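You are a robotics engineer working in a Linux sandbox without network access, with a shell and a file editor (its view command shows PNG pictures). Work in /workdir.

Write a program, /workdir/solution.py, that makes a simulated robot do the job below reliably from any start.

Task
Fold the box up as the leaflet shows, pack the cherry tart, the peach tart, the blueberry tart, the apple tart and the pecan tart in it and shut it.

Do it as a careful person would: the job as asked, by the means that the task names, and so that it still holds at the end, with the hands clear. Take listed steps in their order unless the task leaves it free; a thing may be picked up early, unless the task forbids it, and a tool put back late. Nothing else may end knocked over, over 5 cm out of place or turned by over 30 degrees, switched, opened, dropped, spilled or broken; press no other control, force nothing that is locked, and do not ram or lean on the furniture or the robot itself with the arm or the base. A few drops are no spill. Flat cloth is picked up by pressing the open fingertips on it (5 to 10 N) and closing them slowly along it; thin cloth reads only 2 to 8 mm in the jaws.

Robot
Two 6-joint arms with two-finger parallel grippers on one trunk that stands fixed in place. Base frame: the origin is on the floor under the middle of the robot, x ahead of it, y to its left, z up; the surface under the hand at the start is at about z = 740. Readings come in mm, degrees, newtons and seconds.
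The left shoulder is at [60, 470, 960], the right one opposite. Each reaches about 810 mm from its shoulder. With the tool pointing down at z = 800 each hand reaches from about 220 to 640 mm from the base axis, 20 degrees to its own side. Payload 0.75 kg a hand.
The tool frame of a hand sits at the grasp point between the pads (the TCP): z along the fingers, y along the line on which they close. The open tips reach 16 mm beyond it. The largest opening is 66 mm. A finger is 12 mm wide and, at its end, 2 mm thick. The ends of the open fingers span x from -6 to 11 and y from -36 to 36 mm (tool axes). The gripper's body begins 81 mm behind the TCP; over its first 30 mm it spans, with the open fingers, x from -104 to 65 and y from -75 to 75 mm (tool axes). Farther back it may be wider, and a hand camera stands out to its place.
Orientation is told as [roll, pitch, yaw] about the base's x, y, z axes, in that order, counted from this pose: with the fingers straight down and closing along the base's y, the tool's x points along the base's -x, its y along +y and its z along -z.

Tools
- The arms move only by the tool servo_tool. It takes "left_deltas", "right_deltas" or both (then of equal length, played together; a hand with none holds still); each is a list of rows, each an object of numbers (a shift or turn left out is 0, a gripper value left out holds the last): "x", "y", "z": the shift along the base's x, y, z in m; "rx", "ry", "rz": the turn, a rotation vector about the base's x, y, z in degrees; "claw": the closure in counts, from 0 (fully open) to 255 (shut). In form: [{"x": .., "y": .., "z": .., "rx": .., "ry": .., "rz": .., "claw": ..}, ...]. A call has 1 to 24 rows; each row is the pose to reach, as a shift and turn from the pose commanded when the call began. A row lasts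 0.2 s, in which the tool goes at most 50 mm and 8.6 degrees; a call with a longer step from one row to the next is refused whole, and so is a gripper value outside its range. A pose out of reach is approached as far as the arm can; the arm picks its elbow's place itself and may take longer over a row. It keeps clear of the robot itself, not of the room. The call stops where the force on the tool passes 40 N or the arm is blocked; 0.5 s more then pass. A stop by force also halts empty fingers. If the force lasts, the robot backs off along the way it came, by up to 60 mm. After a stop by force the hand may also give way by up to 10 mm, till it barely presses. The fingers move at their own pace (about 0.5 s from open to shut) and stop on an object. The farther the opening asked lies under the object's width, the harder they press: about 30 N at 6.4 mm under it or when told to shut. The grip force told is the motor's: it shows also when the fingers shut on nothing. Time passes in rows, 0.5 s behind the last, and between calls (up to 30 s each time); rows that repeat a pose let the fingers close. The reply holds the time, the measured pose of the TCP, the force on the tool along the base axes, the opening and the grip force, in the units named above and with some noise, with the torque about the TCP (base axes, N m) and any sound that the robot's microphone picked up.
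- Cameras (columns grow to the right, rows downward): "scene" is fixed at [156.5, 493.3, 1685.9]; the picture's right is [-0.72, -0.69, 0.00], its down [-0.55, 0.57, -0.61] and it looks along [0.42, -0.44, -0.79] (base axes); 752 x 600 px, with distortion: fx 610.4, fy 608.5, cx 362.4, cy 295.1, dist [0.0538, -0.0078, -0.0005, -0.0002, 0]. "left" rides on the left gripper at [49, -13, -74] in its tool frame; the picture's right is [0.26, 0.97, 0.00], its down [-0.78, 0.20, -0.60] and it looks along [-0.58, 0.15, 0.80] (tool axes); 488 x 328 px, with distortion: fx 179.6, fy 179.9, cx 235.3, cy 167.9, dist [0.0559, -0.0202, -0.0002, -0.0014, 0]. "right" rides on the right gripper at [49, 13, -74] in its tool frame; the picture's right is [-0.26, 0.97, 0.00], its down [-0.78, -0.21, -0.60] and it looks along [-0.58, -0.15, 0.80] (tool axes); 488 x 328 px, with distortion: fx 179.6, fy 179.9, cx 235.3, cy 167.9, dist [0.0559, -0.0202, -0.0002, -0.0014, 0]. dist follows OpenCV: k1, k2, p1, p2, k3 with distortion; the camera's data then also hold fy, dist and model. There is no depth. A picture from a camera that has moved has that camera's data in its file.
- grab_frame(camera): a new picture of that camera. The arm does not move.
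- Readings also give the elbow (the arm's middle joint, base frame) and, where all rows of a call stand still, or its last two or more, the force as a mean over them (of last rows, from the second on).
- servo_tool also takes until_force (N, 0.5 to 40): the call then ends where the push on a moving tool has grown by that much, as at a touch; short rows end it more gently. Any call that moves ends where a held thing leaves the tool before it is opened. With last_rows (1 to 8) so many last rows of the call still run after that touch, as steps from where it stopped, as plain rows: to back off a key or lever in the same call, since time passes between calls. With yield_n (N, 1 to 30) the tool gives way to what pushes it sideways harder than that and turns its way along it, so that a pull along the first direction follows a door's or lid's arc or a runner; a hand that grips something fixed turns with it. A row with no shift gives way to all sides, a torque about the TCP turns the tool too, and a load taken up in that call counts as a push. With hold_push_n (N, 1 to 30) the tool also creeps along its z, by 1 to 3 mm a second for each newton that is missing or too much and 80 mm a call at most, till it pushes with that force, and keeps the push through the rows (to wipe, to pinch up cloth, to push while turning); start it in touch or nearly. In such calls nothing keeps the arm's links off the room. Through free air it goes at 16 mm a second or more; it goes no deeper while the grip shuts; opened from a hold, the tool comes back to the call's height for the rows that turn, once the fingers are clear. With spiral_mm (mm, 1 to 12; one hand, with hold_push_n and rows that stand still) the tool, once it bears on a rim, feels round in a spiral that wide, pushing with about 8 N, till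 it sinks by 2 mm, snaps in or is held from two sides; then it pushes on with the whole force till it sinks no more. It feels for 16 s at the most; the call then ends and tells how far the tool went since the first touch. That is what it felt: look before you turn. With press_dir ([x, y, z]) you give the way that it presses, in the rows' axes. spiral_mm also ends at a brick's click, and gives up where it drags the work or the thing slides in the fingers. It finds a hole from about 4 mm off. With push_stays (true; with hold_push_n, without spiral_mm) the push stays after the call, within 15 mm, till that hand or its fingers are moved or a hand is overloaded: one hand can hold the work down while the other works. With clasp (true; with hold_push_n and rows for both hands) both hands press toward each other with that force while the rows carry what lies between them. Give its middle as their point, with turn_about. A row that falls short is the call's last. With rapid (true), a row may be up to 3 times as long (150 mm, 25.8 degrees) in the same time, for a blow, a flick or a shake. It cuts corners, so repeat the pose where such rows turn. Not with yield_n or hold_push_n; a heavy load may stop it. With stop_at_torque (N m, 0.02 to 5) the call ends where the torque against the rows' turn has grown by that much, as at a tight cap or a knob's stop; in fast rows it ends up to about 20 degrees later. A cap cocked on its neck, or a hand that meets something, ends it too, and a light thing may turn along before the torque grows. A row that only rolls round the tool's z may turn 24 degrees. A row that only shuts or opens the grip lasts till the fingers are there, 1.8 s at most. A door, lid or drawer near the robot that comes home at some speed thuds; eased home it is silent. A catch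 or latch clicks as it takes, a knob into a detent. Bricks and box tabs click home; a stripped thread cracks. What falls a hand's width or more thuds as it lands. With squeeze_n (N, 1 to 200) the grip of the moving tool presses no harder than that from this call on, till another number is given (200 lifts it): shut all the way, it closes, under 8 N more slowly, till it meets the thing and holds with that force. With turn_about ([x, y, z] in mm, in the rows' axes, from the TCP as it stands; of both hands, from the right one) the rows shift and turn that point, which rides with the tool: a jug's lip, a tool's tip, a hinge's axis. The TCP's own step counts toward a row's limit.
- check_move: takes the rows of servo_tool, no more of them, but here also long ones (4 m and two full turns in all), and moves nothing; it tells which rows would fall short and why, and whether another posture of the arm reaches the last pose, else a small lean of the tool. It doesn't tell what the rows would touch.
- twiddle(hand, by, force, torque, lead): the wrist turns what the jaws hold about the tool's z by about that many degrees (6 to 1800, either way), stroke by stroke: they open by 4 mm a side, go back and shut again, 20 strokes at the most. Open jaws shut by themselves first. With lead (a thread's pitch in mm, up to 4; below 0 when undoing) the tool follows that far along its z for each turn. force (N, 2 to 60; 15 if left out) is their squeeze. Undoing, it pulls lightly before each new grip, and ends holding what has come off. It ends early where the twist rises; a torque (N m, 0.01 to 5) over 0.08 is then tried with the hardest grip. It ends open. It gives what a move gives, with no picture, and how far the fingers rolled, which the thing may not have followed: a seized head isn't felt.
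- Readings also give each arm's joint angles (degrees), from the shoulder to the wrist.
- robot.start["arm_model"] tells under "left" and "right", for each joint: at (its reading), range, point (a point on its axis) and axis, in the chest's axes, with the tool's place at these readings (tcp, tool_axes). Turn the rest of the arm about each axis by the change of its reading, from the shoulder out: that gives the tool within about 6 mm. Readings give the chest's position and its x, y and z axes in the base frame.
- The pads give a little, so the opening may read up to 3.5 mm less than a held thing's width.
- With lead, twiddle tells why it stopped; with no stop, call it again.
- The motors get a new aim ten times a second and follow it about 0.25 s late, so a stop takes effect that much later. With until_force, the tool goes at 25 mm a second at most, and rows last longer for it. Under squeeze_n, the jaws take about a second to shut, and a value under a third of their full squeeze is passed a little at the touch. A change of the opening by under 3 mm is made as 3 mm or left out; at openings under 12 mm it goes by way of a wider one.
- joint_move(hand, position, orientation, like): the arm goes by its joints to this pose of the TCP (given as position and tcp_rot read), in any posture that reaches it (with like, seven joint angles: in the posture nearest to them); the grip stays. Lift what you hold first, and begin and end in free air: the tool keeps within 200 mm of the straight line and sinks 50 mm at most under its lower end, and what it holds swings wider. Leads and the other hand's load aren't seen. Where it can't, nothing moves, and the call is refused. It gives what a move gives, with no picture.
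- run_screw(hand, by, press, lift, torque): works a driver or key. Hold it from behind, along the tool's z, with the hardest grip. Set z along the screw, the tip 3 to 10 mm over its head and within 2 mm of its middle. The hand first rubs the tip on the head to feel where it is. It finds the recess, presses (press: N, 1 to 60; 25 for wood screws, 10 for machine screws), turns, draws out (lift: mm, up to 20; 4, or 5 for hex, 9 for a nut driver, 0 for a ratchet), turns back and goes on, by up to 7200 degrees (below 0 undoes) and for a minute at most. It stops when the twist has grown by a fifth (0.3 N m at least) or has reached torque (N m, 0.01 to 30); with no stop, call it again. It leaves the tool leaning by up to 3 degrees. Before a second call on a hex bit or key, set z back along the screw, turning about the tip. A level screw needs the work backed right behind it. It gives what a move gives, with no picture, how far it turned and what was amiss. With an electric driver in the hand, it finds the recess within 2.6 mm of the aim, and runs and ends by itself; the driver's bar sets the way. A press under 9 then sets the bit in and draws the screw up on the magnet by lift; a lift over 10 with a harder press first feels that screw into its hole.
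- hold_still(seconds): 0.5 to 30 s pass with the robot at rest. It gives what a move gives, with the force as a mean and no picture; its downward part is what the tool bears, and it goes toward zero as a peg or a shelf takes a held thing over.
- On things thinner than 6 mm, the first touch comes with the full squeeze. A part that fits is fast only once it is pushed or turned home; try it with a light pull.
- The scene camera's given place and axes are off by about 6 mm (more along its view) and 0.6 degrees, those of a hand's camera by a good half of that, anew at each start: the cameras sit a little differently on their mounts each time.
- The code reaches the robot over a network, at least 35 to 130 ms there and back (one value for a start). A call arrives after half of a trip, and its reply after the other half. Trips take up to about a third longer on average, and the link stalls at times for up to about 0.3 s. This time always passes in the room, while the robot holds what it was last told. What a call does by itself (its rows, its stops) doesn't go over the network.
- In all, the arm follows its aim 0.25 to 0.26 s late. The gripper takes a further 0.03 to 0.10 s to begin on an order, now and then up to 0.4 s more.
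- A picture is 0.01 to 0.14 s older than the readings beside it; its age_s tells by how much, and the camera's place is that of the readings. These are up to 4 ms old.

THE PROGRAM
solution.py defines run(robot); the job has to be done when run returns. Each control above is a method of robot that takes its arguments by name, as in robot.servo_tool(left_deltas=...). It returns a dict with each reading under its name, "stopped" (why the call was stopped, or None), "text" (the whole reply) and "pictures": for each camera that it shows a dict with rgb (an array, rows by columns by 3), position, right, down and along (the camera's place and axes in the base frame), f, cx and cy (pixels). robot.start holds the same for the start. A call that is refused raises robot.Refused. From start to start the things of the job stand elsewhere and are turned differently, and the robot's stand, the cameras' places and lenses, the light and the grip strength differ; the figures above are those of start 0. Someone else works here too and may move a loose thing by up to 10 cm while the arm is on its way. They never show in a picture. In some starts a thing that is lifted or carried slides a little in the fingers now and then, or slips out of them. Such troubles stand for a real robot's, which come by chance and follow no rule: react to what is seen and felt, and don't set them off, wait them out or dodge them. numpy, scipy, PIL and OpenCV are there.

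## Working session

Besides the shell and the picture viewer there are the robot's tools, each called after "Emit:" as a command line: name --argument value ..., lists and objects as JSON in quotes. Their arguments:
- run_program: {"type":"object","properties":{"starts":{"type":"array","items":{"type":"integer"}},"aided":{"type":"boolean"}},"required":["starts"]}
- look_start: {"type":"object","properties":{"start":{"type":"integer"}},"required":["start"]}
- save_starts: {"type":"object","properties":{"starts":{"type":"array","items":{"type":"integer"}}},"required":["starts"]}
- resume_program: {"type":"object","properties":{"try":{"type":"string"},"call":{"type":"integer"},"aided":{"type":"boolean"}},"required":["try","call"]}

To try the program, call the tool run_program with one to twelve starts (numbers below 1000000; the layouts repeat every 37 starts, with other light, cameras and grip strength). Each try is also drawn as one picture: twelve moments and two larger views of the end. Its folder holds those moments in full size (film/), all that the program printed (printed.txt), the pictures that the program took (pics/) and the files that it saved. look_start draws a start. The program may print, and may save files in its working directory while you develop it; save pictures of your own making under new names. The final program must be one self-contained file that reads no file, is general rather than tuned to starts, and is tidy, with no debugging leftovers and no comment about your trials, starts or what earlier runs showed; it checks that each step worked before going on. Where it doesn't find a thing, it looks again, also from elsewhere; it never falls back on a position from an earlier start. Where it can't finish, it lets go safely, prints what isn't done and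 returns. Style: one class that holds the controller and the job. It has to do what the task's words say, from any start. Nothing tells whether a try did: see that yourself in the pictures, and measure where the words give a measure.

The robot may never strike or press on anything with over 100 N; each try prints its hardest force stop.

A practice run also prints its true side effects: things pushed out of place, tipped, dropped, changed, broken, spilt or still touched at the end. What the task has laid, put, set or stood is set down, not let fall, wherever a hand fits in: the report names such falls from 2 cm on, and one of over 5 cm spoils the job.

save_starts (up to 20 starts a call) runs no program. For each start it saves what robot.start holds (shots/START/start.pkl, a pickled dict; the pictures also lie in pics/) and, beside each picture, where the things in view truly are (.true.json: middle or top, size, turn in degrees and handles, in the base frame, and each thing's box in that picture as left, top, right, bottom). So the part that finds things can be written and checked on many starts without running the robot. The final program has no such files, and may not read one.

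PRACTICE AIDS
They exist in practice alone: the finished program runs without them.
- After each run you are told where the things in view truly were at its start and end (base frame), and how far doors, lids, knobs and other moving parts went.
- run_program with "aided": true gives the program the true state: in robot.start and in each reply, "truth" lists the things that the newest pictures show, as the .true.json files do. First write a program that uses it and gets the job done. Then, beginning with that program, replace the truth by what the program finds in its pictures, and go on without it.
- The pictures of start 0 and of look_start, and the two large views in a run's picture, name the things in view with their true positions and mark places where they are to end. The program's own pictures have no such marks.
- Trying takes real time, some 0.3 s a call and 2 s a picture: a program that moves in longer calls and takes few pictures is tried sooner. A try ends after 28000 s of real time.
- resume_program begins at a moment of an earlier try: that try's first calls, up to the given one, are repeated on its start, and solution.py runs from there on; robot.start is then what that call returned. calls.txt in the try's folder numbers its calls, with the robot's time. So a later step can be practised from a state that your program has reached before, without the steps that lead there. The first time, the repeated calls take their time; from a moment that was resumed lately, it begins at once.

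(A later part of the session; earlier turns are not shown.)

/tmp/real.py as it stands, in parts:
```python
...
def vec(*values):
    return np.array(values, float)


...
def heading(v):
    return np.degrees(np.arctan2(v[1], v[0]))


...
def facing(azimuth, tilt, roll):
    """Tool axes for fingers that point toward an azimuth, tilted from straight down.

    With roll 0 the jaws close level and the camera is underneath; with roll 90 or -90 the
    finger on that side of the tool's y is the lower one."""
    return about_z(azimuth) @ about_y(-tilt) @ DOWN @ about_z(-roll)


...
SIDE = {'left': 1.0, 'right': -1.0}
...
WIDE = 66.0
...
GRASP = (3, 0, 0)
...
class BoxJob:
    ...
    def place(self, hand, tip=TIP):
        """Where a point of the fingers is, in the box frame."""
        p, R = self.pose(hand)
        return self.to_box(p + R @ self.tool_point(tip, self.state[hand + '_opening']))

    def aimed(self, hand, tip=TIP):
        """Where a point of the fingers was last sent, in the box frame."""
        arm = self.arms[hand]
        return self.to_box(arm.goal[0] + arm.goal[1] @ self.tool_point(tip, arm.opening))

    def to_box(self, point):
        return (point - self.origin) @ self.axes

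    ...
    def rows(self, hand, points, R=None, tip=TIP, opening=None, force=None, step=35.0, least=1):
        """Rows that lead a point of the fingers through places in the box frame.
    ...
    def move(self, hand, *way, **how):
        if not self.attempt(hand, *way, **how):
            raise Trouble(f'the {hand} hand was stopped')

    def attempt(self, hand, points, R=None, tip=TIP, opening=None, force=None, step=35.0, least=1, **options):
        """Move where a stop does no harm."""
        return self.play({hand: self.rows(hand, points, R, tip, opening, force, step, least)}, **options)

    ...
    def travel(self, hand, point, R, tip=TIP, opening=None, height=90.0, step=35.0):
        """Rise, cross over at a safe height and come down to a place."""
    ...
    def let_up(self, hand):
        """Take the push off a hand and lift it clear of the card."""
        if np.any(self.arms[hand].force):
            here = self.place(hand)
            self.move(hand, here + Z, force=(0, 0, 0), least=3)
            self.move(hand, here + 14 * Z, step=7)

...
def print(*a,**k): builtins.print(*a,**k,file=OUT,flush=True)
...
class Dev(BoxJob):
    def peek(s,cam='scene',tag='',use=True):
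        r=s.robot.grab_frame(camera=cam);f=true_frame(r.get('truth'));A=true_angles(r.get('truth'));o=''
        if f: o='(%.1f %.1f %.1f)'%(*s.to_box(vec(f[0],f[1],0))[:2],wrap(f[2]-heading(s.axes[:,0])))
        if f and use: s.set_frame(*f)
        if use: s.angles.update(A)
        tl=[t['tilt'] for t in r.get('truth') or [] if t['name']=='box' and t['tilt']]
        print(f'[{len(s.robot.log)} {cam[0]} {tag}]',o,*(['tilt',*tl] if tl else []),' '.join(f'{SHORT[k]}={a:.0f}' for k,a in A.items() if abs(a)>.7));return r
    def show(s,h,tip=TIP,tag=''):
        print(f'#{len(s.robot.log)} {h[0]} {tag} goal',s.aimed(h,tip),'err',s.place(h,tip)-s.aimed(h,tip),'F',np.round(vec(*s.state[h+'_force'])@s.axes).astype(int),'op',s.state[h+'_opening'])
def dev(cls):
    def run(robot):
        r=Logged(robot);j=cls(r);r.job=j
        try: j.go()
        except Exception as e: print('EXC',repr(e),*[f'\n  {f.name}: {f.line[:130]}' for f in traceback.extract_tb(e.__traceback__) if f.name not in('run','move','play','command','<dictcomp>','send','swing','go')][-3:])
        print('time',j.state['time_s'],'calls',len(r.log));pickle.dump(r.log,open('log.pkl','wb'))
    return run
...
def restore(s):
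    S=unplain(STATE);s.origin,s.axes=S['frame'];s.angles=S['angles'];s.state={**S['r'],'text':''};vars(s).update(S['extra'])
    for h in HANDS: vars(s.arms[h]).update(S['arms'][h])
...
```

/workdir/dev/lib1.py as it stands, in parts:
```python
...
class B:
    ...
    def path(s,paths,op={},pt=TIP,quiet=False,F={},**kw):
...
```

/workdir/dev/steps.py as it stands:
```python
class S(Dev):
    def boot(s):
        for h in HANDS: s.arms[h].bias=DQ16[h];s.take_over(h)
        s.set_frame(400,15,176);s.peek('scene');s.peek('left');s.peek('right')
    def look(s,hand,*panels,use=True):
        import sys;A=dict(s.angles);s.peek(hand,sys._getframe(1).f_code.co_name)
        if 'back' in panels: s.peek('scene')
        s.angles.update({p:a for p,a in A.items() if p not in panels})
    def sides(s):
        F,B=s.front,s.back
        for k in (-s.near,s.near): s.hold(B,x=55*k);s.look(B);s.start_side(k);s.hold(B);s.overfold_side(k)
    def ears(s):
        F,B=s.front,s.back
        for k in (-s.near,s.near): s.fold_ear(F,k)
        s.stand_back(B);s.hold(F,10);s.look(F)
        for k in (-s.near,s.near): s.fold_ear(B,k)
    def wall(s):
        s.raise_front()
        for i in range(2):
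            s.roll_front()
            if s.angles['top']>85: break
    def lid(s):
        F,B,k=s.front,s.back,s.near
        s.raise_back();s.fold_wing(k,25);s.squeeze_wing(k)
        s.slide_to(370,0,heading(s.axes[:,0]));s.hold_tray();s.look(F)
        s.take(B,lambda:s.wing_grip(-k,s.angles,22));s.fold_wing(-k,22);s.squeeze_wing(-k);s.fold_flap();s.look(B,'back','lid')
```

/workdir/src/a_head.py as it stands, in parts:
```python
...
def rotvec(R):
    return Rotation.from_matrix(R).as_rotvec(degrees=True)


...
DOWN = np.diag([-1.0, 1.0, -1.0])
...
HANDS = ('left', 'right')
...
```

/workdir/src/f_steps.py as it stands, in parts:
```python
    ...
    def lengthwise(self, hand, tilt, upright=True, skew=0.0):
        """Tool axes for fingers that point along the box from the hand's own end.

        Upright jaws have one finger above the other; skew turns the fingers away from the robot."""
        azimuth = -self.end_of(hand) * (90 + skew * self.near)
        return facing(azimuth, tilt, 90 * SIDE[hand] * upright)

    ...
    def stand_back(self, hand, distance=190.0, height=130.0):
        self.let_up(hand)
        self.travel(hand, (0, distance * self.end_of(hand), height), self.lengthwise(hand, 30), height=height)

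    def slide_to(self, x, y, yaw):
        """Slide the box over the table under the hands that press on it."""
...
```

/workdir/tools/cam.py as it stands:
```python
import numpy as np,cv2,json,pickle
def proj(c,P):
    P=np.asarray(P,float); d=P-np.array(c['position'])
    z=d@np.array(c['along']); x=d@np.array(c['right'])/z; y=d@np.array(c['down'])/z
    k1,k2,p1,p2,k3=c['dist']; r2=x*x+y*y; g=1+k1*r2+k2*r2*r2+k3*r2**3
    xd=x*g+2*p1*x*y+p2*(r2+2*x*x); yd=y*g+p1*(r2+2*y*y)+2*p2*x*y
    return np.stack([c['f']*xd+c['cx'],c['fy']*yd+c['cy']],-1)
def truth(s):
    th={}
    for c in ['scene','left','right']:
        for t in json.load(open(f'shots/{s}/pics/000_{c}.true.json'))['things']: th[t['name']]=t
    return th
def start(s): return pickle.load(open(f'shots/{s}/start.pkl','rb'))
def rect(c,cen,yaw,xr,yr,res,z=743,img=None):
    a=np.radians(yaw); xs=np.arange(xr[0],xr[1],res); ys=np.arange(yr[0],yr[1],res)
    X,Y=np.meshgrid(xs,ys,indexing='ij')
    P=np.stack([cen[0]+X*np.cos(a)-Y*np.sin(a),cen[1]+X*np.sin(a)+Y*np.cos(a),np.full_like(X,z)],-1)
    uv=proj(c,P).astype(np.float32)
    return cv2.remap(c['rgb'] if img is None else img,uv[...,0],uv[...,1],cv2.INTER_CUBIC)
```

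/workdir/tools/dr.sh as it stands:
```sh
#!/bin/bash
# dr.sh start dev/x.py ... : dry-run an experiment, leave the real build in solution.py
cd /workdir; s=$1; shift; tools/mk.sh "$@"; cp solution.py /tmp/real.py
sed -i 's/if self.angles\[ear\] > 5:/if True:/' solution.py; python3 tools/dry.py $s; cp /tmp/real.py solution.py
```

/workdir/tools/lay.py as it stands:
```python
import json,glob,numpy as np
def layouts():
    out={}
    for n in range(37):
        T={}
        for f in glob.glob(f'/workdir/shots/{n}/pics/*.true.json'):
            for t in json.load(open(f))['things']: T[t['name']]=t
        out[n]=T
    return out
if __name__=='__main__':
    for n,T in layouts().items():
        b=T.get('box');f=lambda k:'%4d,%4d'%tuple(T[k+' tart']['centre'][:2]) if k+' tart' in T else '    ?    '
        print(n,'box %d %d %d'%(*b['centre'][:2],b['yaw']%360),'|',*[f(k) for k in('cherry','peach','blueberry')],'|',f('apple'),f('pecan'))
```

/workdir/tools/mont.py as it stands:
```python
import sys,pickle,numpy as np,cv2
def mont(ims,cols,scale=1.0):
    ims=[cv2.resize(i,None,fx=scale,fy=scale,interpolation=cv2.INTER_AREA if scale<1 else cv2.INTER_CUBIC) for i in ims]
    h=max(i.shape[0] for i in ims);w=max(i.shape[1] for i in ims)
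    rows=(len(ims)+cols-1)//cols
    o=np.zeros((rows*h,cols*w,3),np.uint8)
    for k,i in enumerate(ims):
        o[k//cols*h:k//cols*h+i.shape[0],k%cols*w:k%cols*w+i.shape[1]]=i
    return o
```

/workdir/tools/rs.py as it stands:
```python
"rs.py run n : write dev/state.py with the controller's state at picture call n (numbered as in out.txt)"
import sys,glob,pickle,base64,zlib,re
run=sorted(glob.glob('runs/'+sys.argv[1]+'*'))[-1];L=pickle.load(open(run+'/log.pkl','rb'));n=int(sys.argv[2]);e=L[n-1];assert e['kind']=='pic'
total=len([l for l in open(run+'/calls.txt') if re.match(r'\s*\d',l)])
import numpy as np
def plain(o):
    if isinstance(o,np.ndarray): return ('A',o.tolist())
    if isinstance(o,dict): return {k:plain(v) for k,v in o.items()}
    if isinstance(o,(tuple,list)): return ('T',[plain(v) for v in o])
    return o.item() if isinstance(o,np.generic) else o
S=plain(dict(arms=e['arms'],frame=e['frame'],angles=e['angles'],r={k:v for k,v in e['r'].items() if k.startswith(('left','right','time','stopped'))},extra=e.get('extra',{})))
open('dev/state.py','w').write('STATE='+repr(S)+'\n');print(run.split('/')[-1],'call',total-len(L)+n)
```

View /workdir/v/a.png

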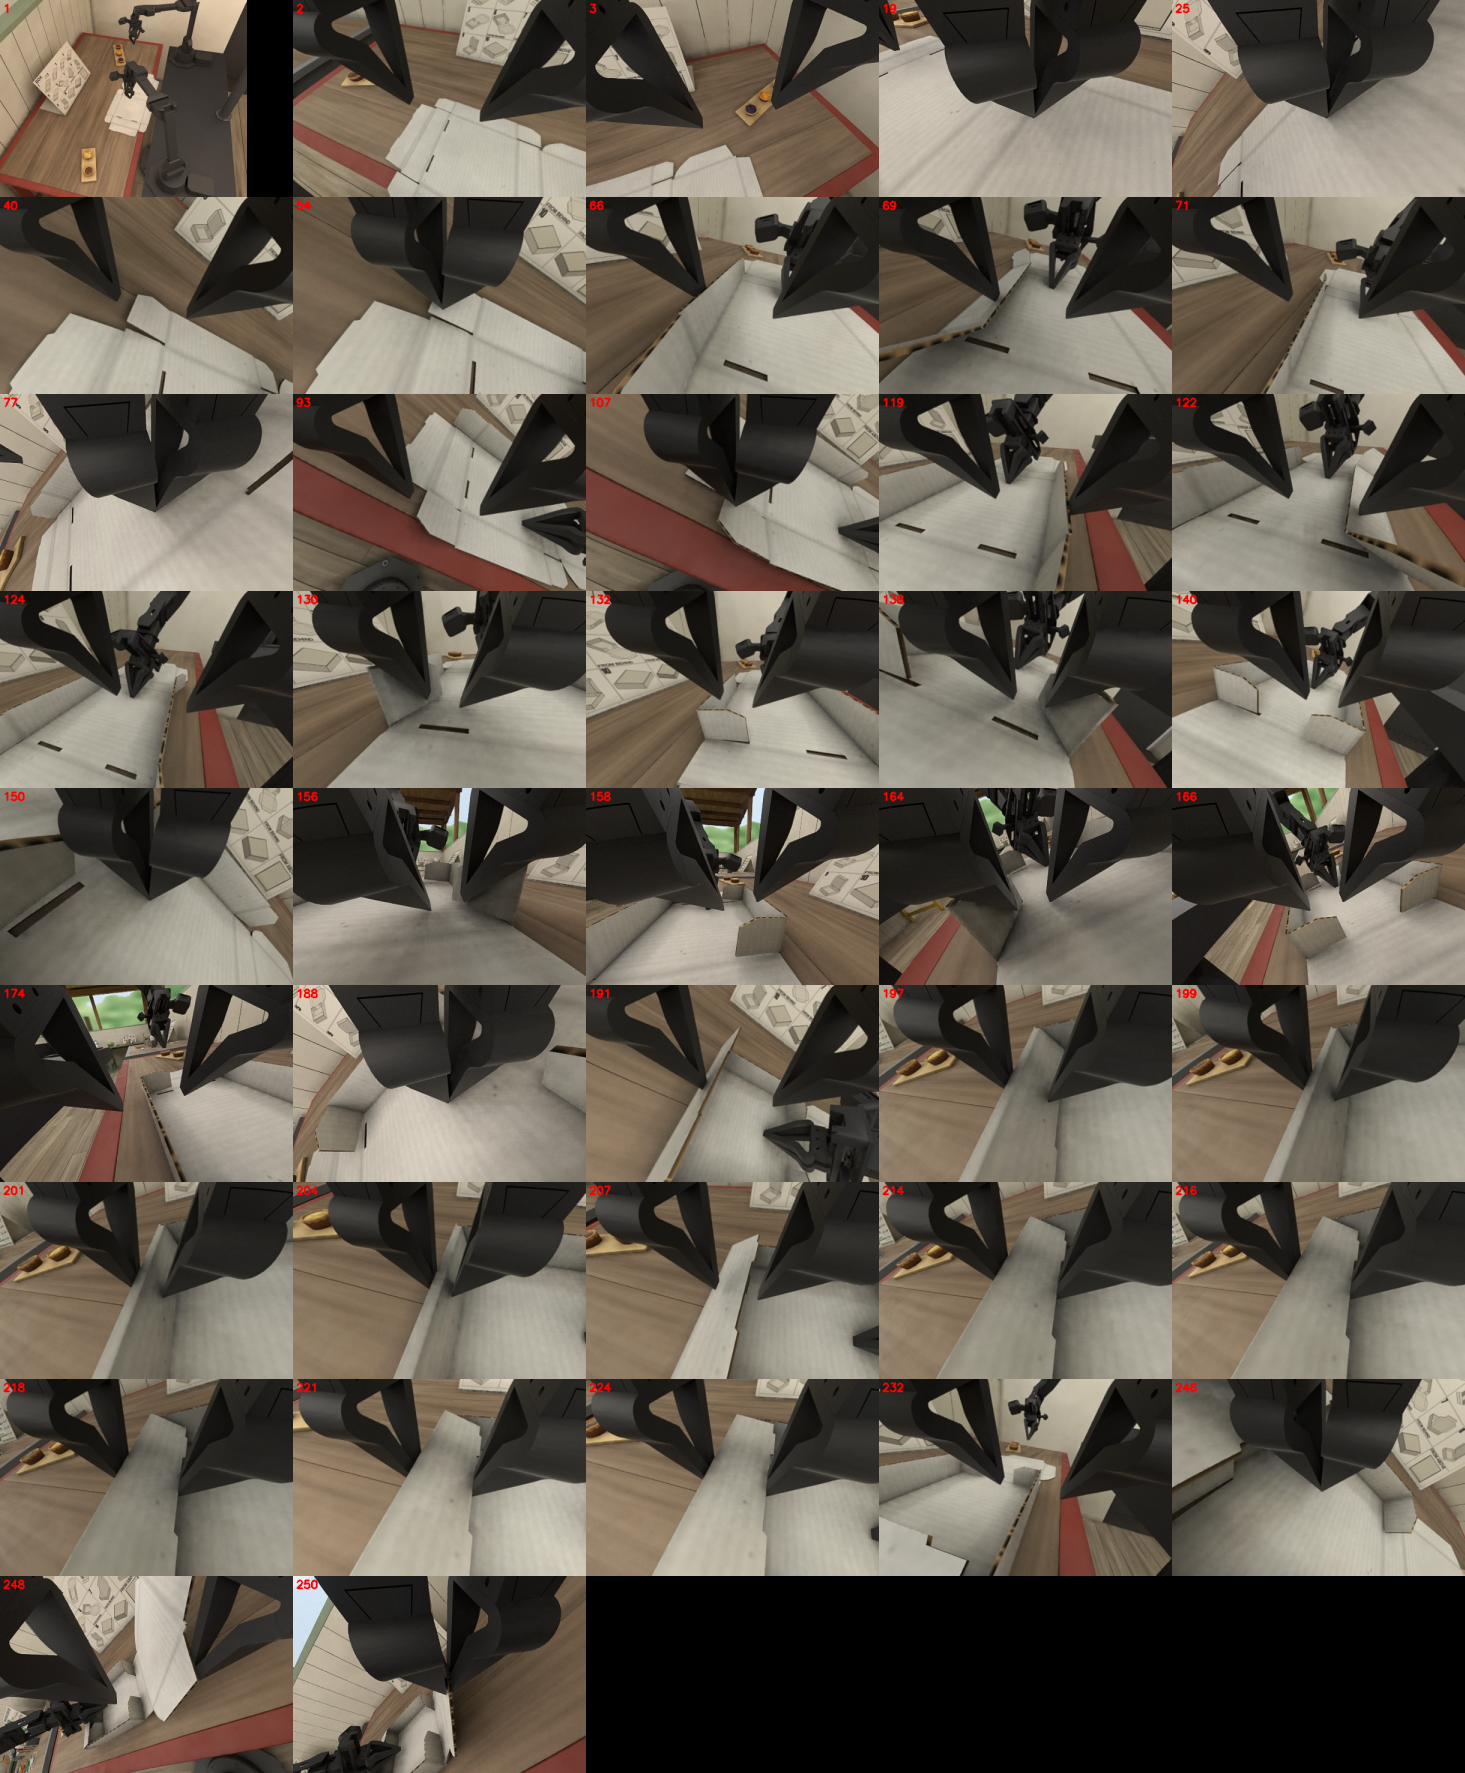

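```bash
cd /workdir; cat > /tmp/t.py <<'E'
import sys;sys.path.insert(0,'tools')
from cam import *
exec(open('src/a_head.py').read())
np.set_printoptions(precision=2,suppress=True,linewidth=200)
ims={'left':[],'right':[]}
for n in range(37):
    s=start(n);o=f'{n:2d} '
    for h in HANDS:
        c=s['pictures'][h];R=Rotation.from_euler('xyz',s[h+'_tcp_rot'],degrees=True).as_matrix()@DOWN
        M=np.array([c['right'],c['down'],c['along']]).T;u,_,vt=np.linalg.svd(M);M=u@vt
        o+=f"{(np.array(c['position'])-s[h+'_position'])@R} {rotvec(R.T@M)} f={c['f']:.1f} "
        ims[h].append(c['rgb'])
    c=s['pictures']['scene'];T=truth(n)
    if n<14: print(o,np.array(c['position']).round(),round(c['f']),T['box']['centre'][2] if 'box' in T else '',np.array(s['chest position']))
out=[]
for h in HANDS:
    m=np.mean([(cv2.GaussianBlur(i.max(2),(0,0),1)<0.42*np.percentile(i.max(2),70)) for i in ims[h]],0)
    out.append((m*255).astype(np.uint8))
cv2.imwrite('v/a.png',cv2.resize(np.hstack(out),None,fx=1.5,fy=1.5))
print({k:(v if k!='rgb' else v.shape) for k,v in s['pictures']['left'].items()})
E
python3 /tmp/t.py; cat tools/idfit3.py | head -60
```

```text
 0 [ 47.43 -12.4  -74.42] [-31.06 -24.01  72.54] f=179.6 [ 48.29  13.01 -73.68] [-25.59 -33.35 100.89] f=179.6  [ 156.  493. 1686.] 610 741.0 [  0.1   0.1 959.9]
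 1 [ 47.4  -12.66 -74.56] [-31.2  -23.9   72.46] f=179.6 [ 48.64  13.06 -73.8 ] [-25.74 -33.31 100.85] f=179.6  [ 320. -705. 1537.] 491 741.0 [  0.1   0.2 959.9]
 2 [ 49.73 -14.04 -74.49] [-31.24 -23.95  72.44] f=179.6 [ 48.2   12.59 -73.41] [-25.77 -33.4  100.87] f=179.6  [ 153. -686. 1478.] 584 741.0 [  0.2  -0.1 960.1]
 3 [ 49.7  -12.51 -74.29] [-31.15 -23.9   72.44] f=179.6 [ 48.59  12.64 -73.78] [-25.57 -33.26 100.85] f=179.6  [ 292.  671. 1693.] 580 741.0 [  0.1  -0.  960.1]
 4 [ 47.58 -11.99 -74.4 ] [-31.17 -23.96  72.42] f=179.6 [ 48.84  12.83 -73.31] [-25.68 -33.34 100.77] f=179.6  [ -43. -318. 1705.] 664 741.0 [  0.1   0.1 960. ]
 5 [ 49.23 -14.35 -74.29] [-31.24 -24.08  72.33] f=179.6 [ 48.31  12.83 -73.6 ] [-25.73 -33.51 100.67] f=179.6  [  57.  912. 1440.] 710 741.0 [ -0.1   0.  960.1]
 6 [ 47.69 -13.83 -74.39] [-31.18 -23.93  72.36] f=179.6 [ 48.86  12.96 -73.65] [-25.73 -33.37 100.73] f=179.6  [ 103. 1148. 1635.] 816 741.0 [  0.1  -0.1 960. ]
 7 [ 48.22 -14.66 -74.28] [-31.2  -24.05  72.39] f=179.6 [ 48.22  12.97 -73.27] [-25.81 -33.37 100.77] f=179.6  [  43. -864. 1958.] 745 741.0 [  0.1   0.1 959.9]
 8 [ 47.3  -12.83 -74.29] [-31.11 -24.06  72.41] f=179.6 [ 48.66  13.11 -73.69] [-25.67 -33.42 100.82] f=179.6  [  61.  818. 1419.] 816 741.0 [  0.1   0.1 960.1]
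 9 [ 49.15 -11.32 -74.45] [-31.28 -23.96  72.48] f=179.6 [ 49.04  12.97 -73.18] [-25.76 -33.32 100.9 ] f=179.6  [   4.  318. 1695.] 632 741.0 [  0.2  -0.2 960.2]
10 [ 47.33 -12.14 -74.67] [-31.12 -23.97  72.43] f=179.6 [ 48.89  13.33 -73.61] [-25.65 -33.41 100.8 ] f=179.6  [-306. 1044. 2096.] 816 741.0 [  0.1   0.  960. ]
11 [ 49.35 -13.97 -74.38] [-31.13 -23.87  72.52] f=179.6 [ 48.21  12.73 -73.7 ] [-25.54 -33.24 100.78] f=179.6  [-155.  587. 2002.] 781 741.0 [  0.    0.1 959.9]
12 [ 48.88 -12.42 -72.59] [-31.19 -23.99  72.41] f=179.6 [ 48.35  12.4  -73.56] [-25.64 -33.34 100.86] f=179.6  [-243. -895. 2273.] 816 741.0 [  0.   -0.  960.2]
13 [ 48.39 -14.12 -74.19] [-31.17 -23.86  72.44] f=179.6 [ 48.37  12.8  -73.4 ] [-25.73 -33.29 100.75] f=179.6  [ 227.  710. 1477.] 627 741.0 [ -0.1   0.  960. ]
{'position': array([ 285.9,  102.3, 1059.7]), 'right': array([-0.25,  0.97,  0.01]), 'down': array([0.78, 0.2 , 0.59]), 'along': array([ 0.57,  0.16, -0.8 ]), 'f': 179.6, 'cx': 235.3, 'cy': 167.9, 'fy': 179.9, 'dist': array([ 0.06, -0.02, -0.  , -0.  ,  0.  ]), 'model': 'radial', 'age_s': 0.035, 'rgb': (328, 488, 3)}
exec(open('tools/idfit.py').read().split('for d in')[0])
DD=[pickle.load(open(d+'/id.pkl','rb')) for d in sorted(glob.glob('runs/016*'))]
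for j in range(6):
    X=[];S=[];E=[];G=[]
    for n,D in enumerate(DD):
        for h in HANDS:
            for e in D:
                qa,dq,qm=e[h][:3]
                if abs(dq[j])<1.9: continue
                X.append(feats(h,qm)[j]+[1]);S.append(np.sign(dq[j]));E.append(qm[j]-qa[j]);G.append(2*n+(h=='right'))
    X=np.array(X);S=np.array(S);E=np.array(E);g=np.zeros(len(E));G=np.array(G)
    for it in range(4):
        A=np.c_[X,-S,-S*abs(g)] if it and j in (1,2) else np.c_[X,-S];x=np.linalg.lstsq(A,E,rcond=None)[0];g=X[:,:-1]@x[:X.shape[1]-1]
    r=E-A@x;print(j,x,'rms %.3f'%np.std(r),'fric dev',np.array([-np.mean((r*S)[G==k]) for k in range(6)]).round(2),'mean',np.array([np.mean(r[G==k]) for k in range(6)]).round(2))
```

View /workdir/v/a.png

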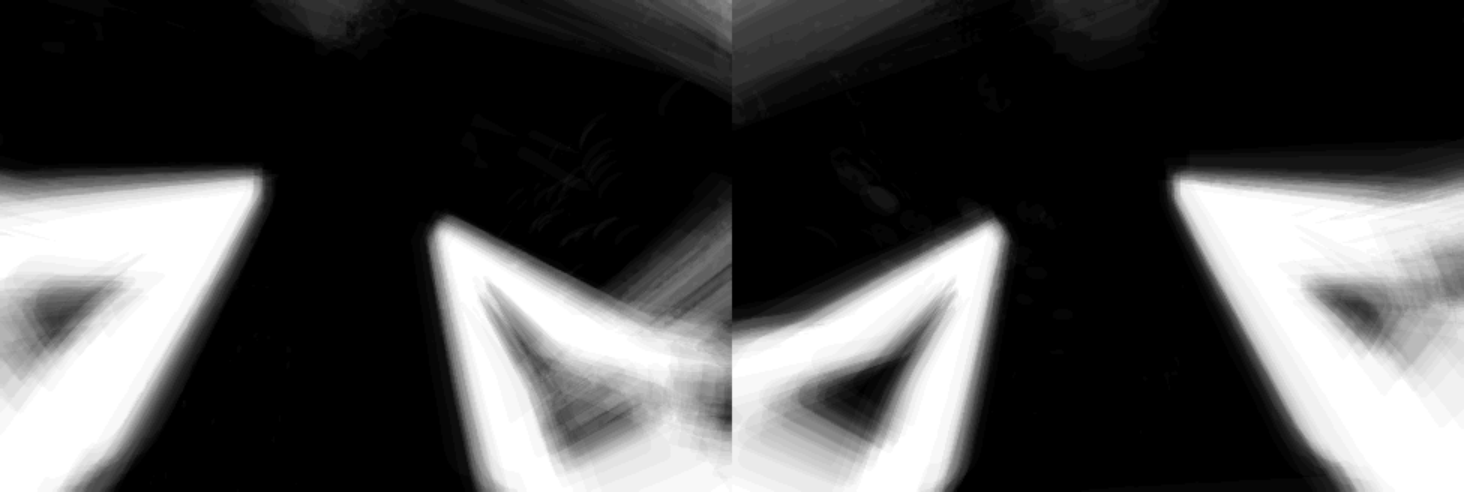

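```bash
cd /workdir; cat > /tmp/t.py <<'E'
import sys;sys.path.insert(0,'tools')
from cam import *
from mont import mont
import collections
names=collections.Counter();rows=[]
for n in range(37):
    s=start(n);T=truth(n);names.update(k for k in T if not k.startswith('box'))
    if n%2: continue
    row=[]
    for k in ('cherry','peach','blueberry','apple','pecan'):
        t=T.get(k+' tart')
        row.append(rect(s['pictures']['scene'],t['centre'],0,(-50,50),(-50,50),1,769)[:,:,::-1] if t else np.zeros((100,100,3),np.uint8))
    rows.append(np.hstack(row))
print(names);print(T['peach tart'])
cv2.imwrite('v/a.png',mont(rows[:18],3,1))
E
python3 /tmp/t.py
```

```text
Counter({'blueberry tart': 37, 'apple tart': 37, 'pecan tart': 37, 'cherry tart': 36, 'peach tart': 36, 'cooling board': 6})Traceback (most recent call last):
  File "/tmp/t.py", line 14, in <module>
    print(names);print(T['peach tart'])
                       ~^^^^^^^^^^^^^^
KeyError: 'peach tart'
```

View /workdir/v/a.png

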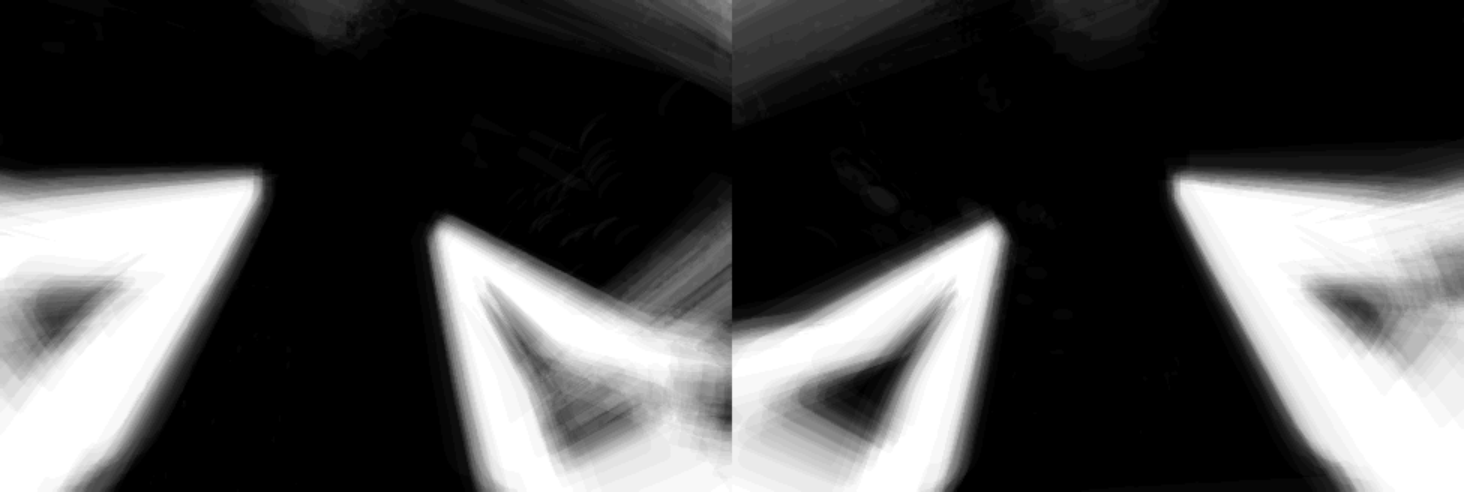

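```bash
cd /workdir; sed -i "s/print(T\['peach tart'\])/print(T['apple tart'])/" /tmp/t.py; python3 /tmp/t.py
```

```text
Counter({'blueberry tart': 37, 'apple tart': 37, 'pecan tart': 37, 'cherry tart': 36, 'peach tart': 36, 'cooling board': 6})
{'name': 'apple tart', 'centre': [503.0, 494.0, 760.0], 'size': [52.0, 52.0, 20.0], 'yaw': -71.0, 'tilt': 0, 'foot_top_z': [750.0, 770.0]}
```

View /workdir/v/a.png

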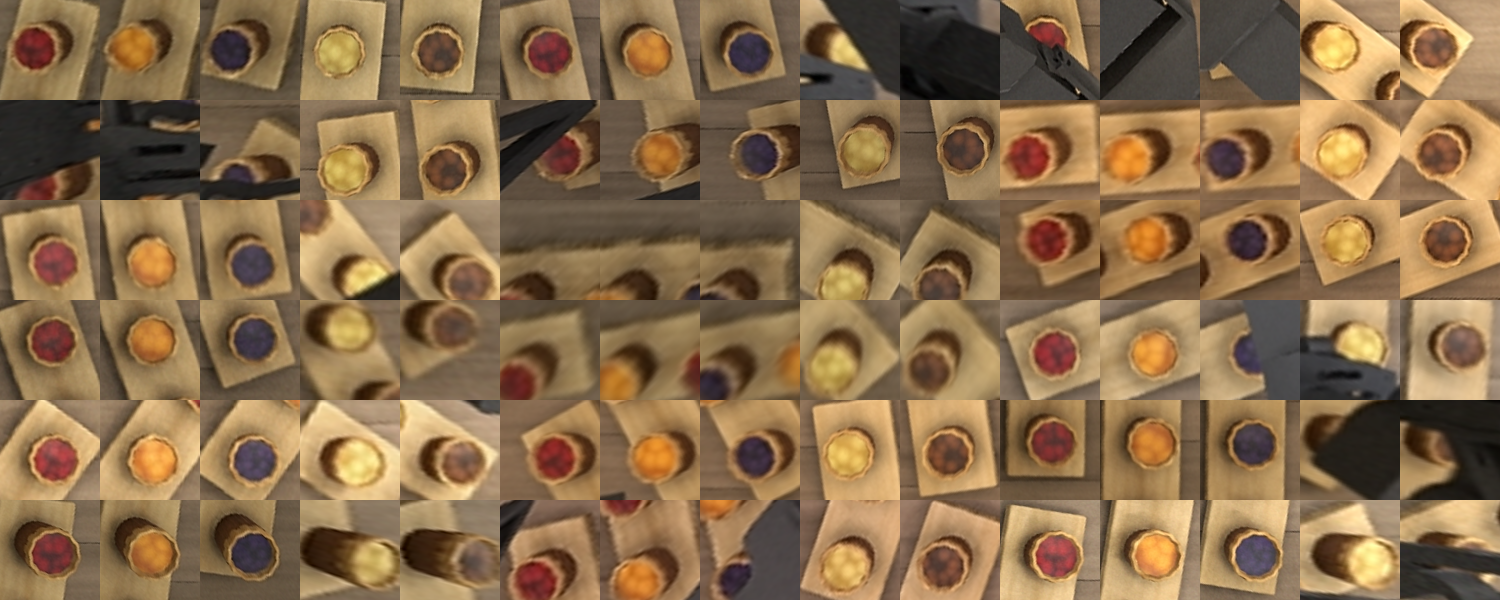

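```bash
cd /workdir
python3 tools/rs.py 052 $(grep -o '^\[[0-9]*' runs/052*/out.txt | tail -1 | tr -d '['); tail -5 runs/052*/out.txt; python3 tools/lay.py | head -40
```

```text
052_start16 call 328
[110 r fold_flap] (0.0 -0.9 0.2) front=89 top=89 inner=90 flap=97 S-=89 W-=90 S+=90 W+=86
[111 s ] (0.0 0.0 0.0) front=89 top=89 inner=90 flap=97 S-=89 W-=90 S+=90 W+=86
[115 r lid] (-0.1 0.1 0.1) front=89 top=89 inner=90 back=30 flap=54 S-=89 BE-=85 S+=90 BE+=88
[116 s ] (0.0 0.0 0.0) front=89 top=89 inner=90 back=30 flap=54 S-=89 BE-=85 S+=90 BE+=88
time 579.0 calls 116
0 box 431 75 180 |  523,-367  610,-392  698,-408 |  523, 419  617, 415
1 box 390 73 147 |  405,-430  465,-362  518,-289 |  466, 507  553, 473
2 box 409 4 151 |  425,-386  514,-371  601,-348 |  510, 373  604, 370
3 box 401 148 143 |  445,-520  447,-430  440,-340 |  683, 447  598, 407
4 box 361 -12 350 |  308,-324  397,-311  484,-289 |  308, 472  359, 551
5 box 420 98 184 |  381,-425  460,-383  535,-332 |  389, 559  295, 564
6 box 375 143 205 |  623,-452  547,-403  468,-361 |  392, 498  485, 513
7 box 464 -21 185 |  274,-467  350,-516  430,-558 |  498, 374  471, 284
8 box 432 175 172 |  541,-274  451,-287  364,-308 |  578, 480  487, 459
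9 box 414 -105 15 |  547,-506  614,-445  674,-378 |  378, 399  471, 414
10 box 392 -23 148 |  326,-444  326,-534  336,-624 |  399, 405  350, 324
11 box 415 126 176 |  499,-315  447,-388  403,-467 |  424, 452  503, 504
12 box 364 -73 170 |  444,-499  533,-487  621,-467 |  441, 477  371, 414
13 box 397 -151 148 |  539,-484  477,-551  423,-622 |  453, 340  364, 309
14 box 428 88 176 |  621,-509  621,-419  612,-329 |  390, 517  347, 434
15 box 430 179 178 |  499,-377  418,-337  333,-306 |  433, 583  393, 498
16 box 349 18 176 |  596,-591  568,-506  531,-424 |  508, 412  471, 499
17 box 464 57 188 |  587,-413  506,-453  430,-501 |  487, 356  467, 448
18 box 474 28 159 |  329,-426  416,-401  500,-369 |  546, 442  627, 491
19 box 454 65 182 |  517,-561  480,-479  434,-401 |  501, 457  495, 551
20 box 437 105 150 |  517,-355  529,-444  549,-532 |  552, 497  483, 434
21 box 476 32 183 |  409,-465  361,-541  321,-622 |  395, 391  328, 324
22 box 361 40 198 |  360,-645  334,-558  300,-475 |  409, 318  315, 320
23 box 323 91 199 |  565,-297  524,-378  492,-462 |  572, 489  479, 501
24 box 405 46 185 |  446,-450  516,-506  592,-556 |  485, 422  534, 502
25 box 412 113 144 |  633,-362  562,-417  496,-479 |  451, 450  527, 505
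26 box 389 61 186 |  336,-574  417,-535  494,-488 |  534, 333  626, 350
27 box 376 97 153 |  307,-379  395,-399  484,-410 |  439, 479  355, 436
28 box 450 56 178 |  619,-432  529,-426  439,-429 |  552, 434  468, 476
29 box 393 125 176 |  396,-375  425,-460  462,-542 |  537, 389  619, 342
30 box 389 -100 0 |  343,-477  432,-493  522,-500 |  404, 372  314, 345
31 box 408 91 152 |  437,-537  474,-454  503,-369 |  486, 376  541, 453
32 box 330 70 159 |  516,-312  605,-298  692,-275 |  424, 415  335, 444
33 box 365 39 203 |  373,-398  461,-420  550,-434 |  439, 451  516, 505
34 box 474 -2 163 |  321,-443  410,-462  499,-472 |  501, 378  540, 292
35 box 478 -16 171 |  398,-526  488,-536  578,-536 |  331, 299  418, 336
36 box 450 120 171 |     ?         ?      407,-398 |  503, 494  488, 401
```

```bash
cd /workdir; cat tools/top.py; python3 tools/top.py 7 17 18 19 21 28 34 35 36 8 15 0
```

```text
import sys;sys.path.insert(0,'tools')
from cam import *;from mont import mont
ims=[]
for s in map(int,sys.argv[1:]):
    c=start(s)['pictures']['scene'];im=rect(c,(0,0),0,(50,850),(-700,700),4.4,740)[::-1,::-1,::-1].copy()
    for x in (200,400,600,800): cv2.line(im,(0,int((850-x)/4.4)),(5,int((850-x)/4.4)),(0,0,255))
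    for y in range(-600,601,200): cv2.line(im,(int((700-y)/4.4),0),(int((700-y)/4.4),6),(0,0,255))
    cv2.putText(im,str(s),(8,20),0,.5,(0,255,255),1);ims.append(im)
cv2.imwrite('v/a.png',mont(ims,5,1))
```

View /workdir/v/a.png

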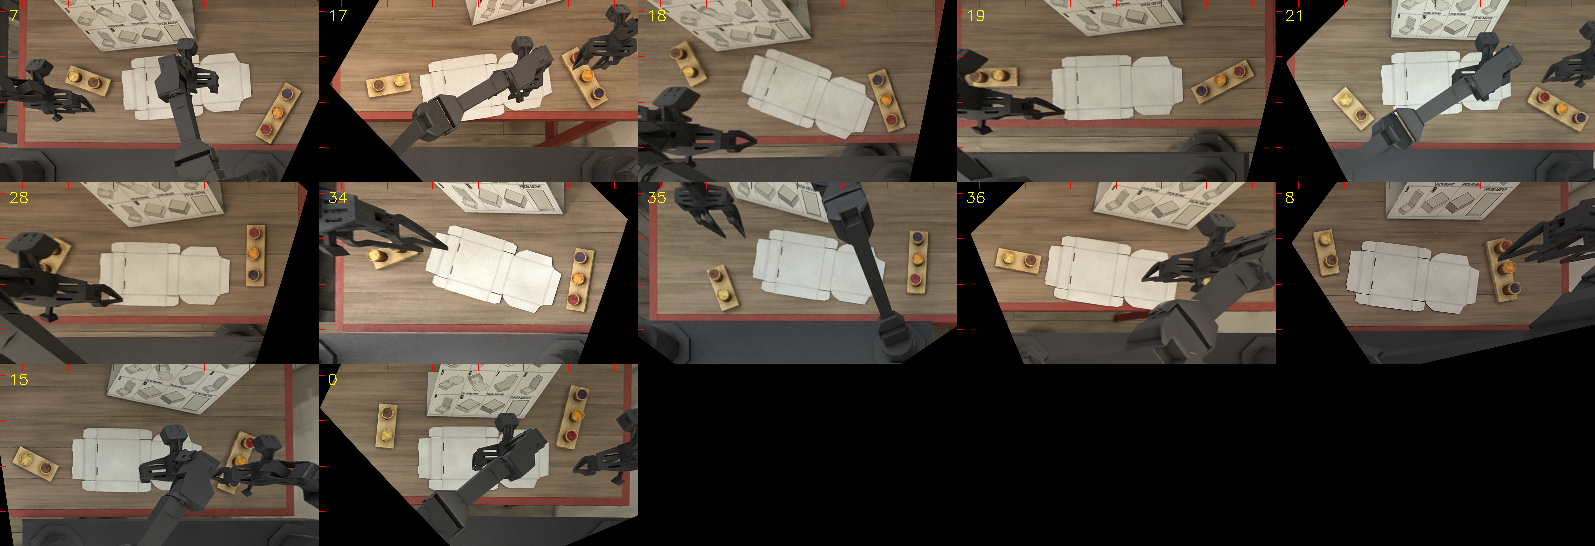

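```bash
cd /workdir; cat > /tmp/t.py <<'E'
import sys;sys.path.insert(0,'tools')
from cam import *
for n in range(37):
    s=start(n);T=truth(n);im=rect(s['pictures']['scene'],(0,0),0,(50,450),(-600,600),2,740).astype(float)+1
    red=(im[...,0]/im[...,1]>1.65)&(im[...,1]/im[...,2]<1.35)&(im[...,0]>50)
    cols=[j for j in range(red.shape[1]) if 12<red[:,j].sum()<24]
    lo=np.array([np.nonzero(red[:,j])[0][0] for j in cols])*2+50;hi=np.array([np.nonzero(red[:,j])[0][-1] for j in cols])*2+50;y=np.array(cols)*2-600
    ok=hi-lo<50
    if ok.sum()>20:
        from scipy.stats import theilslopes
        a=theilslopes(lo[ok],y[ok]);print(n,'edge %.0f slope %.1f w %.0f'%(a[1],np.degrees(a[0]),np.median((hi-lo)[ok])),'box',T['box']['centre'][0],T['box']['yaw'],end=' | ' if n%2==0 else '\n')
    else: print(n,'?',end=' | ' if n%2==0 else '\n')
E
python3 /tmp/t.py
```

```text
0 edge 230 slope 0.4 w 32 box 431.0 -180.0 | 1 edge 227 slope 0.2 w 30 box 390.0 147.0
2 edge 229 slope 0.5 w 32 box 409.0 151.0 | 3 edge 228 slope 0.0 w 32 box 401.0 143.0
4 ? | 5 edge 288 slope -10.3 w 32 box 420.0 -176.0
6 edge 255 slope -1.1 w 34 box 375.0 -155.0 | 7 edge 195 slope 0.6 w 24 box 464.0 -175.0
8 ? | 9 edge 237 slope -0.2 w 36 box 414.0 15.0
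10 ? | 11 edge 220 slope 0.0 w 38 box 415.0 176.0
12 ? | 13 edge 236 slope 0.0 w 32 box 397.0 148.0
14 ? | 15 edge 178 slope -0.2 w 30 box 430.0 178.0
16 edge 224 slope 0.0 w 30 box 349.0 176.0 | 17 edge 324 slope 0.0 w 32 box 464.0 -172.0
18 edge 219 slope -0.4 w 30 box 474.0 159.0 | 19 edge 292 slope 0.1 w 30 box 454.0 -178.0
20 edge 290 slope -0.8 w 48 box 437.0 150.0 | 21 edge 194 slope 0.0 w 24 box 476.0 -177.0
22 edge 186 slope -0.3 w 26 box 361.0 -162.0 | 23 ?
24 edge 292 slope 0.3 w 32 box 405.0 -175.0 | 25 edge 230 slope 0.0 w 32 box 412.0 144.0
26 edge 238 slope 0.0 w 32 box 389.0 -174.0 | 27 ?
28 edge 226 slope 0.0 w 30 box 450.0 178.0 | 29 edge 209 slope 0.2 w 34 box 393.0 176.0
30 ? | 31 ?
32 ? | 33 edge 180 slope 0.0 w 30 box 365.0 -157.0
34 edge 190 slope 0.3 w 30 box 474.0 163.0 | 35 edge 240 slope 0.0 w 24 box 478.0 171.0
36 edge 282 slope 0.0 w 34 box 450.0 171.0 | 
```

```bash
cd /workdir
cat > dev/f5.py <<'E'
class E(S):
    def tarts(s,cam):
        r=s.peek(cam,use=False)
        T={t['name'][:-5]:vec(*t['centre']) for t in r.get('truth') or [] if t['name'].endswith('tart')}
        s.T.update(T);return T
    def pack(s,hand,name,slot):
        c=s.to_box(s.T[name]);out=s.T[name]-vec(60,470*SIDE[hand],0)
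        tilt=float(np.degrees(np.arcsin(np.clip((np.hypot(*out[:2])-530)/216,0.2,0.6))))
        R=s.axes.T@facing(heading(out),tilt,0);G=(3,0,13)
        s.travel(hand,c+120*Z,R,G,WIDE,height=215);s.tarts(hand)
        s.move(hand,c+45*Z,tip=G);s.tarts(hand);c=s.to_box(s.T[name])
        s.move(hand,[c+15*Z,c],tip=G,step=10);s.show(hand,G);s.tarts(hand)
        s.move(hand,c,tip=G,opening=0,least=8,squeeze_n=3.5);s.show(hand,G)
        s.move(hand,c+40*Z,tip=G,step=12);T=s.tarts(hand);print('in hand',s.to_box(s.T[name])-s.place(hand,G),s.state[hand+'_grasp_force'])
        R=s.lengthwise(hand,tilt,upright=False)
        s.travel(hand,(*slot,80),R,G,height=215 if hand==s.back else 90);s.show(hand,G);s.tarts(hand);print('in hand',s.to_box(s.T[name])-s.place(hand,G))
        s.move(hand,[(*slot,30),(*slot,14.5)],tip=G,step=10);s.show(hand,G);s.tarts(hand);print('at',s.to_box(s.T[name]))
        s.move(hand,(*slot,14.5),tip=G,opening=58,least=3)
        s.move(hand,(*slot,80),tip=G,step=15);s.tarts(hand);print('left',s.to_box(s.T[name]))
    def go(s):
        s.restore();s.angles.update(back=30,lid=0);s.T={};F,B=s.front,s.back
        s.slide_to(405,0,180);s.let_up(F);s.stand_back(F,190,220);s.look(F)
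        for h in HANDS:
            for x,t in ((330,5),(480,15),(630,28)):
                R=s.axes.T@facing(0,t,0);s.travel(h,s.to_box(vec(x,450*SIDE[h],760))-300*R[:,2],R,GRASP,WIDE,height=215);s.tarts(h)
        if not s.T: s.T=dict(cherry=vec(596,-591,760),peach=vec(568,-506,760),blueberry=vec(531,-424,760),apple=vec(508,412,760),pecan=vec(471,499,760))
        for h,n,slot in ((B,'cherry',(0,0)),(B,'peach',(-38,46)),(B,'blueberry',(38,46)),(F,'apple',(-38,-46)),(F,'pecan',(38,-46))):
            s.pack(h,n,slot)
            if n=='blueberry': s.travel(B,(0,400,230),s.lengthwise(B,30),height=230)
        s.attempt(F,s.aimed(F),squeeze_n=200);s.attempt(B,s.aimed(B),squeeze_n=200)
        s.stand_back(F,100,220);s.look(F);s.peek('right');s.peek('scene');s.peek('left')
run=dev(E)
E
ZL=30 tools/dr.sh 16 dev/state.py dev/steps.py dev/f5.py
```

```text
calls 128 time 143
```

Emit:
resume_program --try "052_start16" --call 328 --aided true

```text
start 16: the program ran to its end; ended at 748 s after 128 calls; force stops 0; side effects: none; picture: runs/058_start16/film.png
truly, at the start (base frame, mm): box middle [349.0, 18.0, 741.0], turned 176.0 degrees; cherry tart middle [596.0, -591.0, 760.0], turned 21.0 degrees; box inside top [349.0, 17.0, 743.0], turned 176.0 degrees; peach tart middle [568.0, -506.0, 760.0], turned 61.0 degrees; blueberry tart middle [531.0, -424.0, 760.0], turned 101.0 degrees; apple tart middle [508.0, 412.0, 760.0], turned 141.0 degrees; pecan tart middle [471.0, 499.0, 760.0], turned -179.0 degrees; box front wall middle [357.0, 139.0, 741.0], turned to -0.0 degrees (shut 90.0, open 0.0); box wall top middle [359.0, 166.0, 741.0], turned to -0.0 degrees (shut 90.0, open 0.0); box inner wall middle [361.0, 193.0, 741.0],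 turned to 0.0 degrees (shut 90.0, open 0.0); box right front ear middle [242.0, 149.0, 741.0], turned to -0.0 degrees (shut 90.0, open 0.0); box right side middle [233.0, 26.0, 741.0], turned to 0.0 degrees (shut 90.0, open 0.0); box left front ear middle [472.0, 133.0, 741.0], turned to -0.0 degrees (shut 90.0, open 0.0); box left side middle [464.0, 10.0, 741.0], turned to 0.0 degrees (shut 90.0, open 0.0); box back wall middle [340.0, -102.0, 741.0], turned to -0.0 degrees (shut 90.0, open 0.0); box lid flap middle [325.0, -328.0, 741.0], turned to 0.0 degrees (shut 90.0, open 0.0)
truly, at the end (base frame, mm): box middle [406.0, 0.0, 741.0], turned -178.0 degrees; cherry tart middle [401.0, 5.0, 753.0], turned 127.0 degrees; box inside top [406.0, -1.0, 743.0], turned -178.0 degrees; peach tart middle [441.0, -41.0, 753.0], turned 159.0 degrees; blueberry tart middle [366.0, -43.0, 753.0], turned -171.0 degrees; apple tart middle [443.0, 48.0, 753.0], turned 60.0 degrees; pecan tart middle [366.0, 44.0, 753.0], turned 87.0 degrees; box lid flap middle [419.0, -300.0, 874.0], turned to 54.2 degrees (shut 90.0, open 0.0); box wall top middle [402.0, 94.0, 790.0], turned to 89.3 degrees (shut 90.0, open 0.0); box front wall middle [402.0, 97.0, 766.0], turned to 89.4 degrees (shut 90.0, open 0.0); box inner wall middle [402.0, 90.0, 766.0], turned to 89.8 degrees (shut 90.0, open 0.0); box left side middle [498.0, 4.0, 766.0], turned to 89.2 degrees (shut 90.0, open 0.0); box right side middle [314.0, -4.0, 766.0], turned to 89.1 degrees (shut 90.0, open 0.0); box lid middle [415.0, -218.0, 810.0], turned to -1.8 degrees (shut 90.0, open 0.0); box left lid wing middle [502.0, -208.0, 828.0], turned to 89.6 degrees (shut 90.0, open 0.0); box right lid wing middle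 [327.0, -215.0, 828.0], turned to 86.0 degrees (shut 90.0, open 0.0)
truly, parts that move: box front wall turns from 90 (shut) to 0 (open) degrees: -0 at the start, -0 to 89.4 on the way, 89.4 at the end; box wall top turns from 90 (shut) to 0 (open) degrees: -0 at the start, -0 to 89.3 on the way, 89.3 at the end; box inner wall turns from 90 (shut) to 0 (open) degrees: 0 at the start, 0 to 89.8 on the way, 89.8 at the end; box right front ear turns from 90 (shut) to 0 (open) degrees: -0 at the start, -0 to 89.6 on the way, 89.6 at the end; box right side turns from 90 (shut) to 0 (open) degrees: 0 at the start, 0 to 90.1 on the way, 89.1 at the end; box left front ear turns from 90 (shut) to 0 (open) degrees: -0 at the start, -0 to 89.6 on the way, 89.6 at the end; box left side turns from 90 (shut) to 0 (open) degrees: 0 at the start, 0 to 89.2 on the way, 89.2 at the end; box back wall turns from 90 (shut) to 0 (open) degrees: -0 at the start, -0 to 30.7 on the way, 30.7 at the end
```

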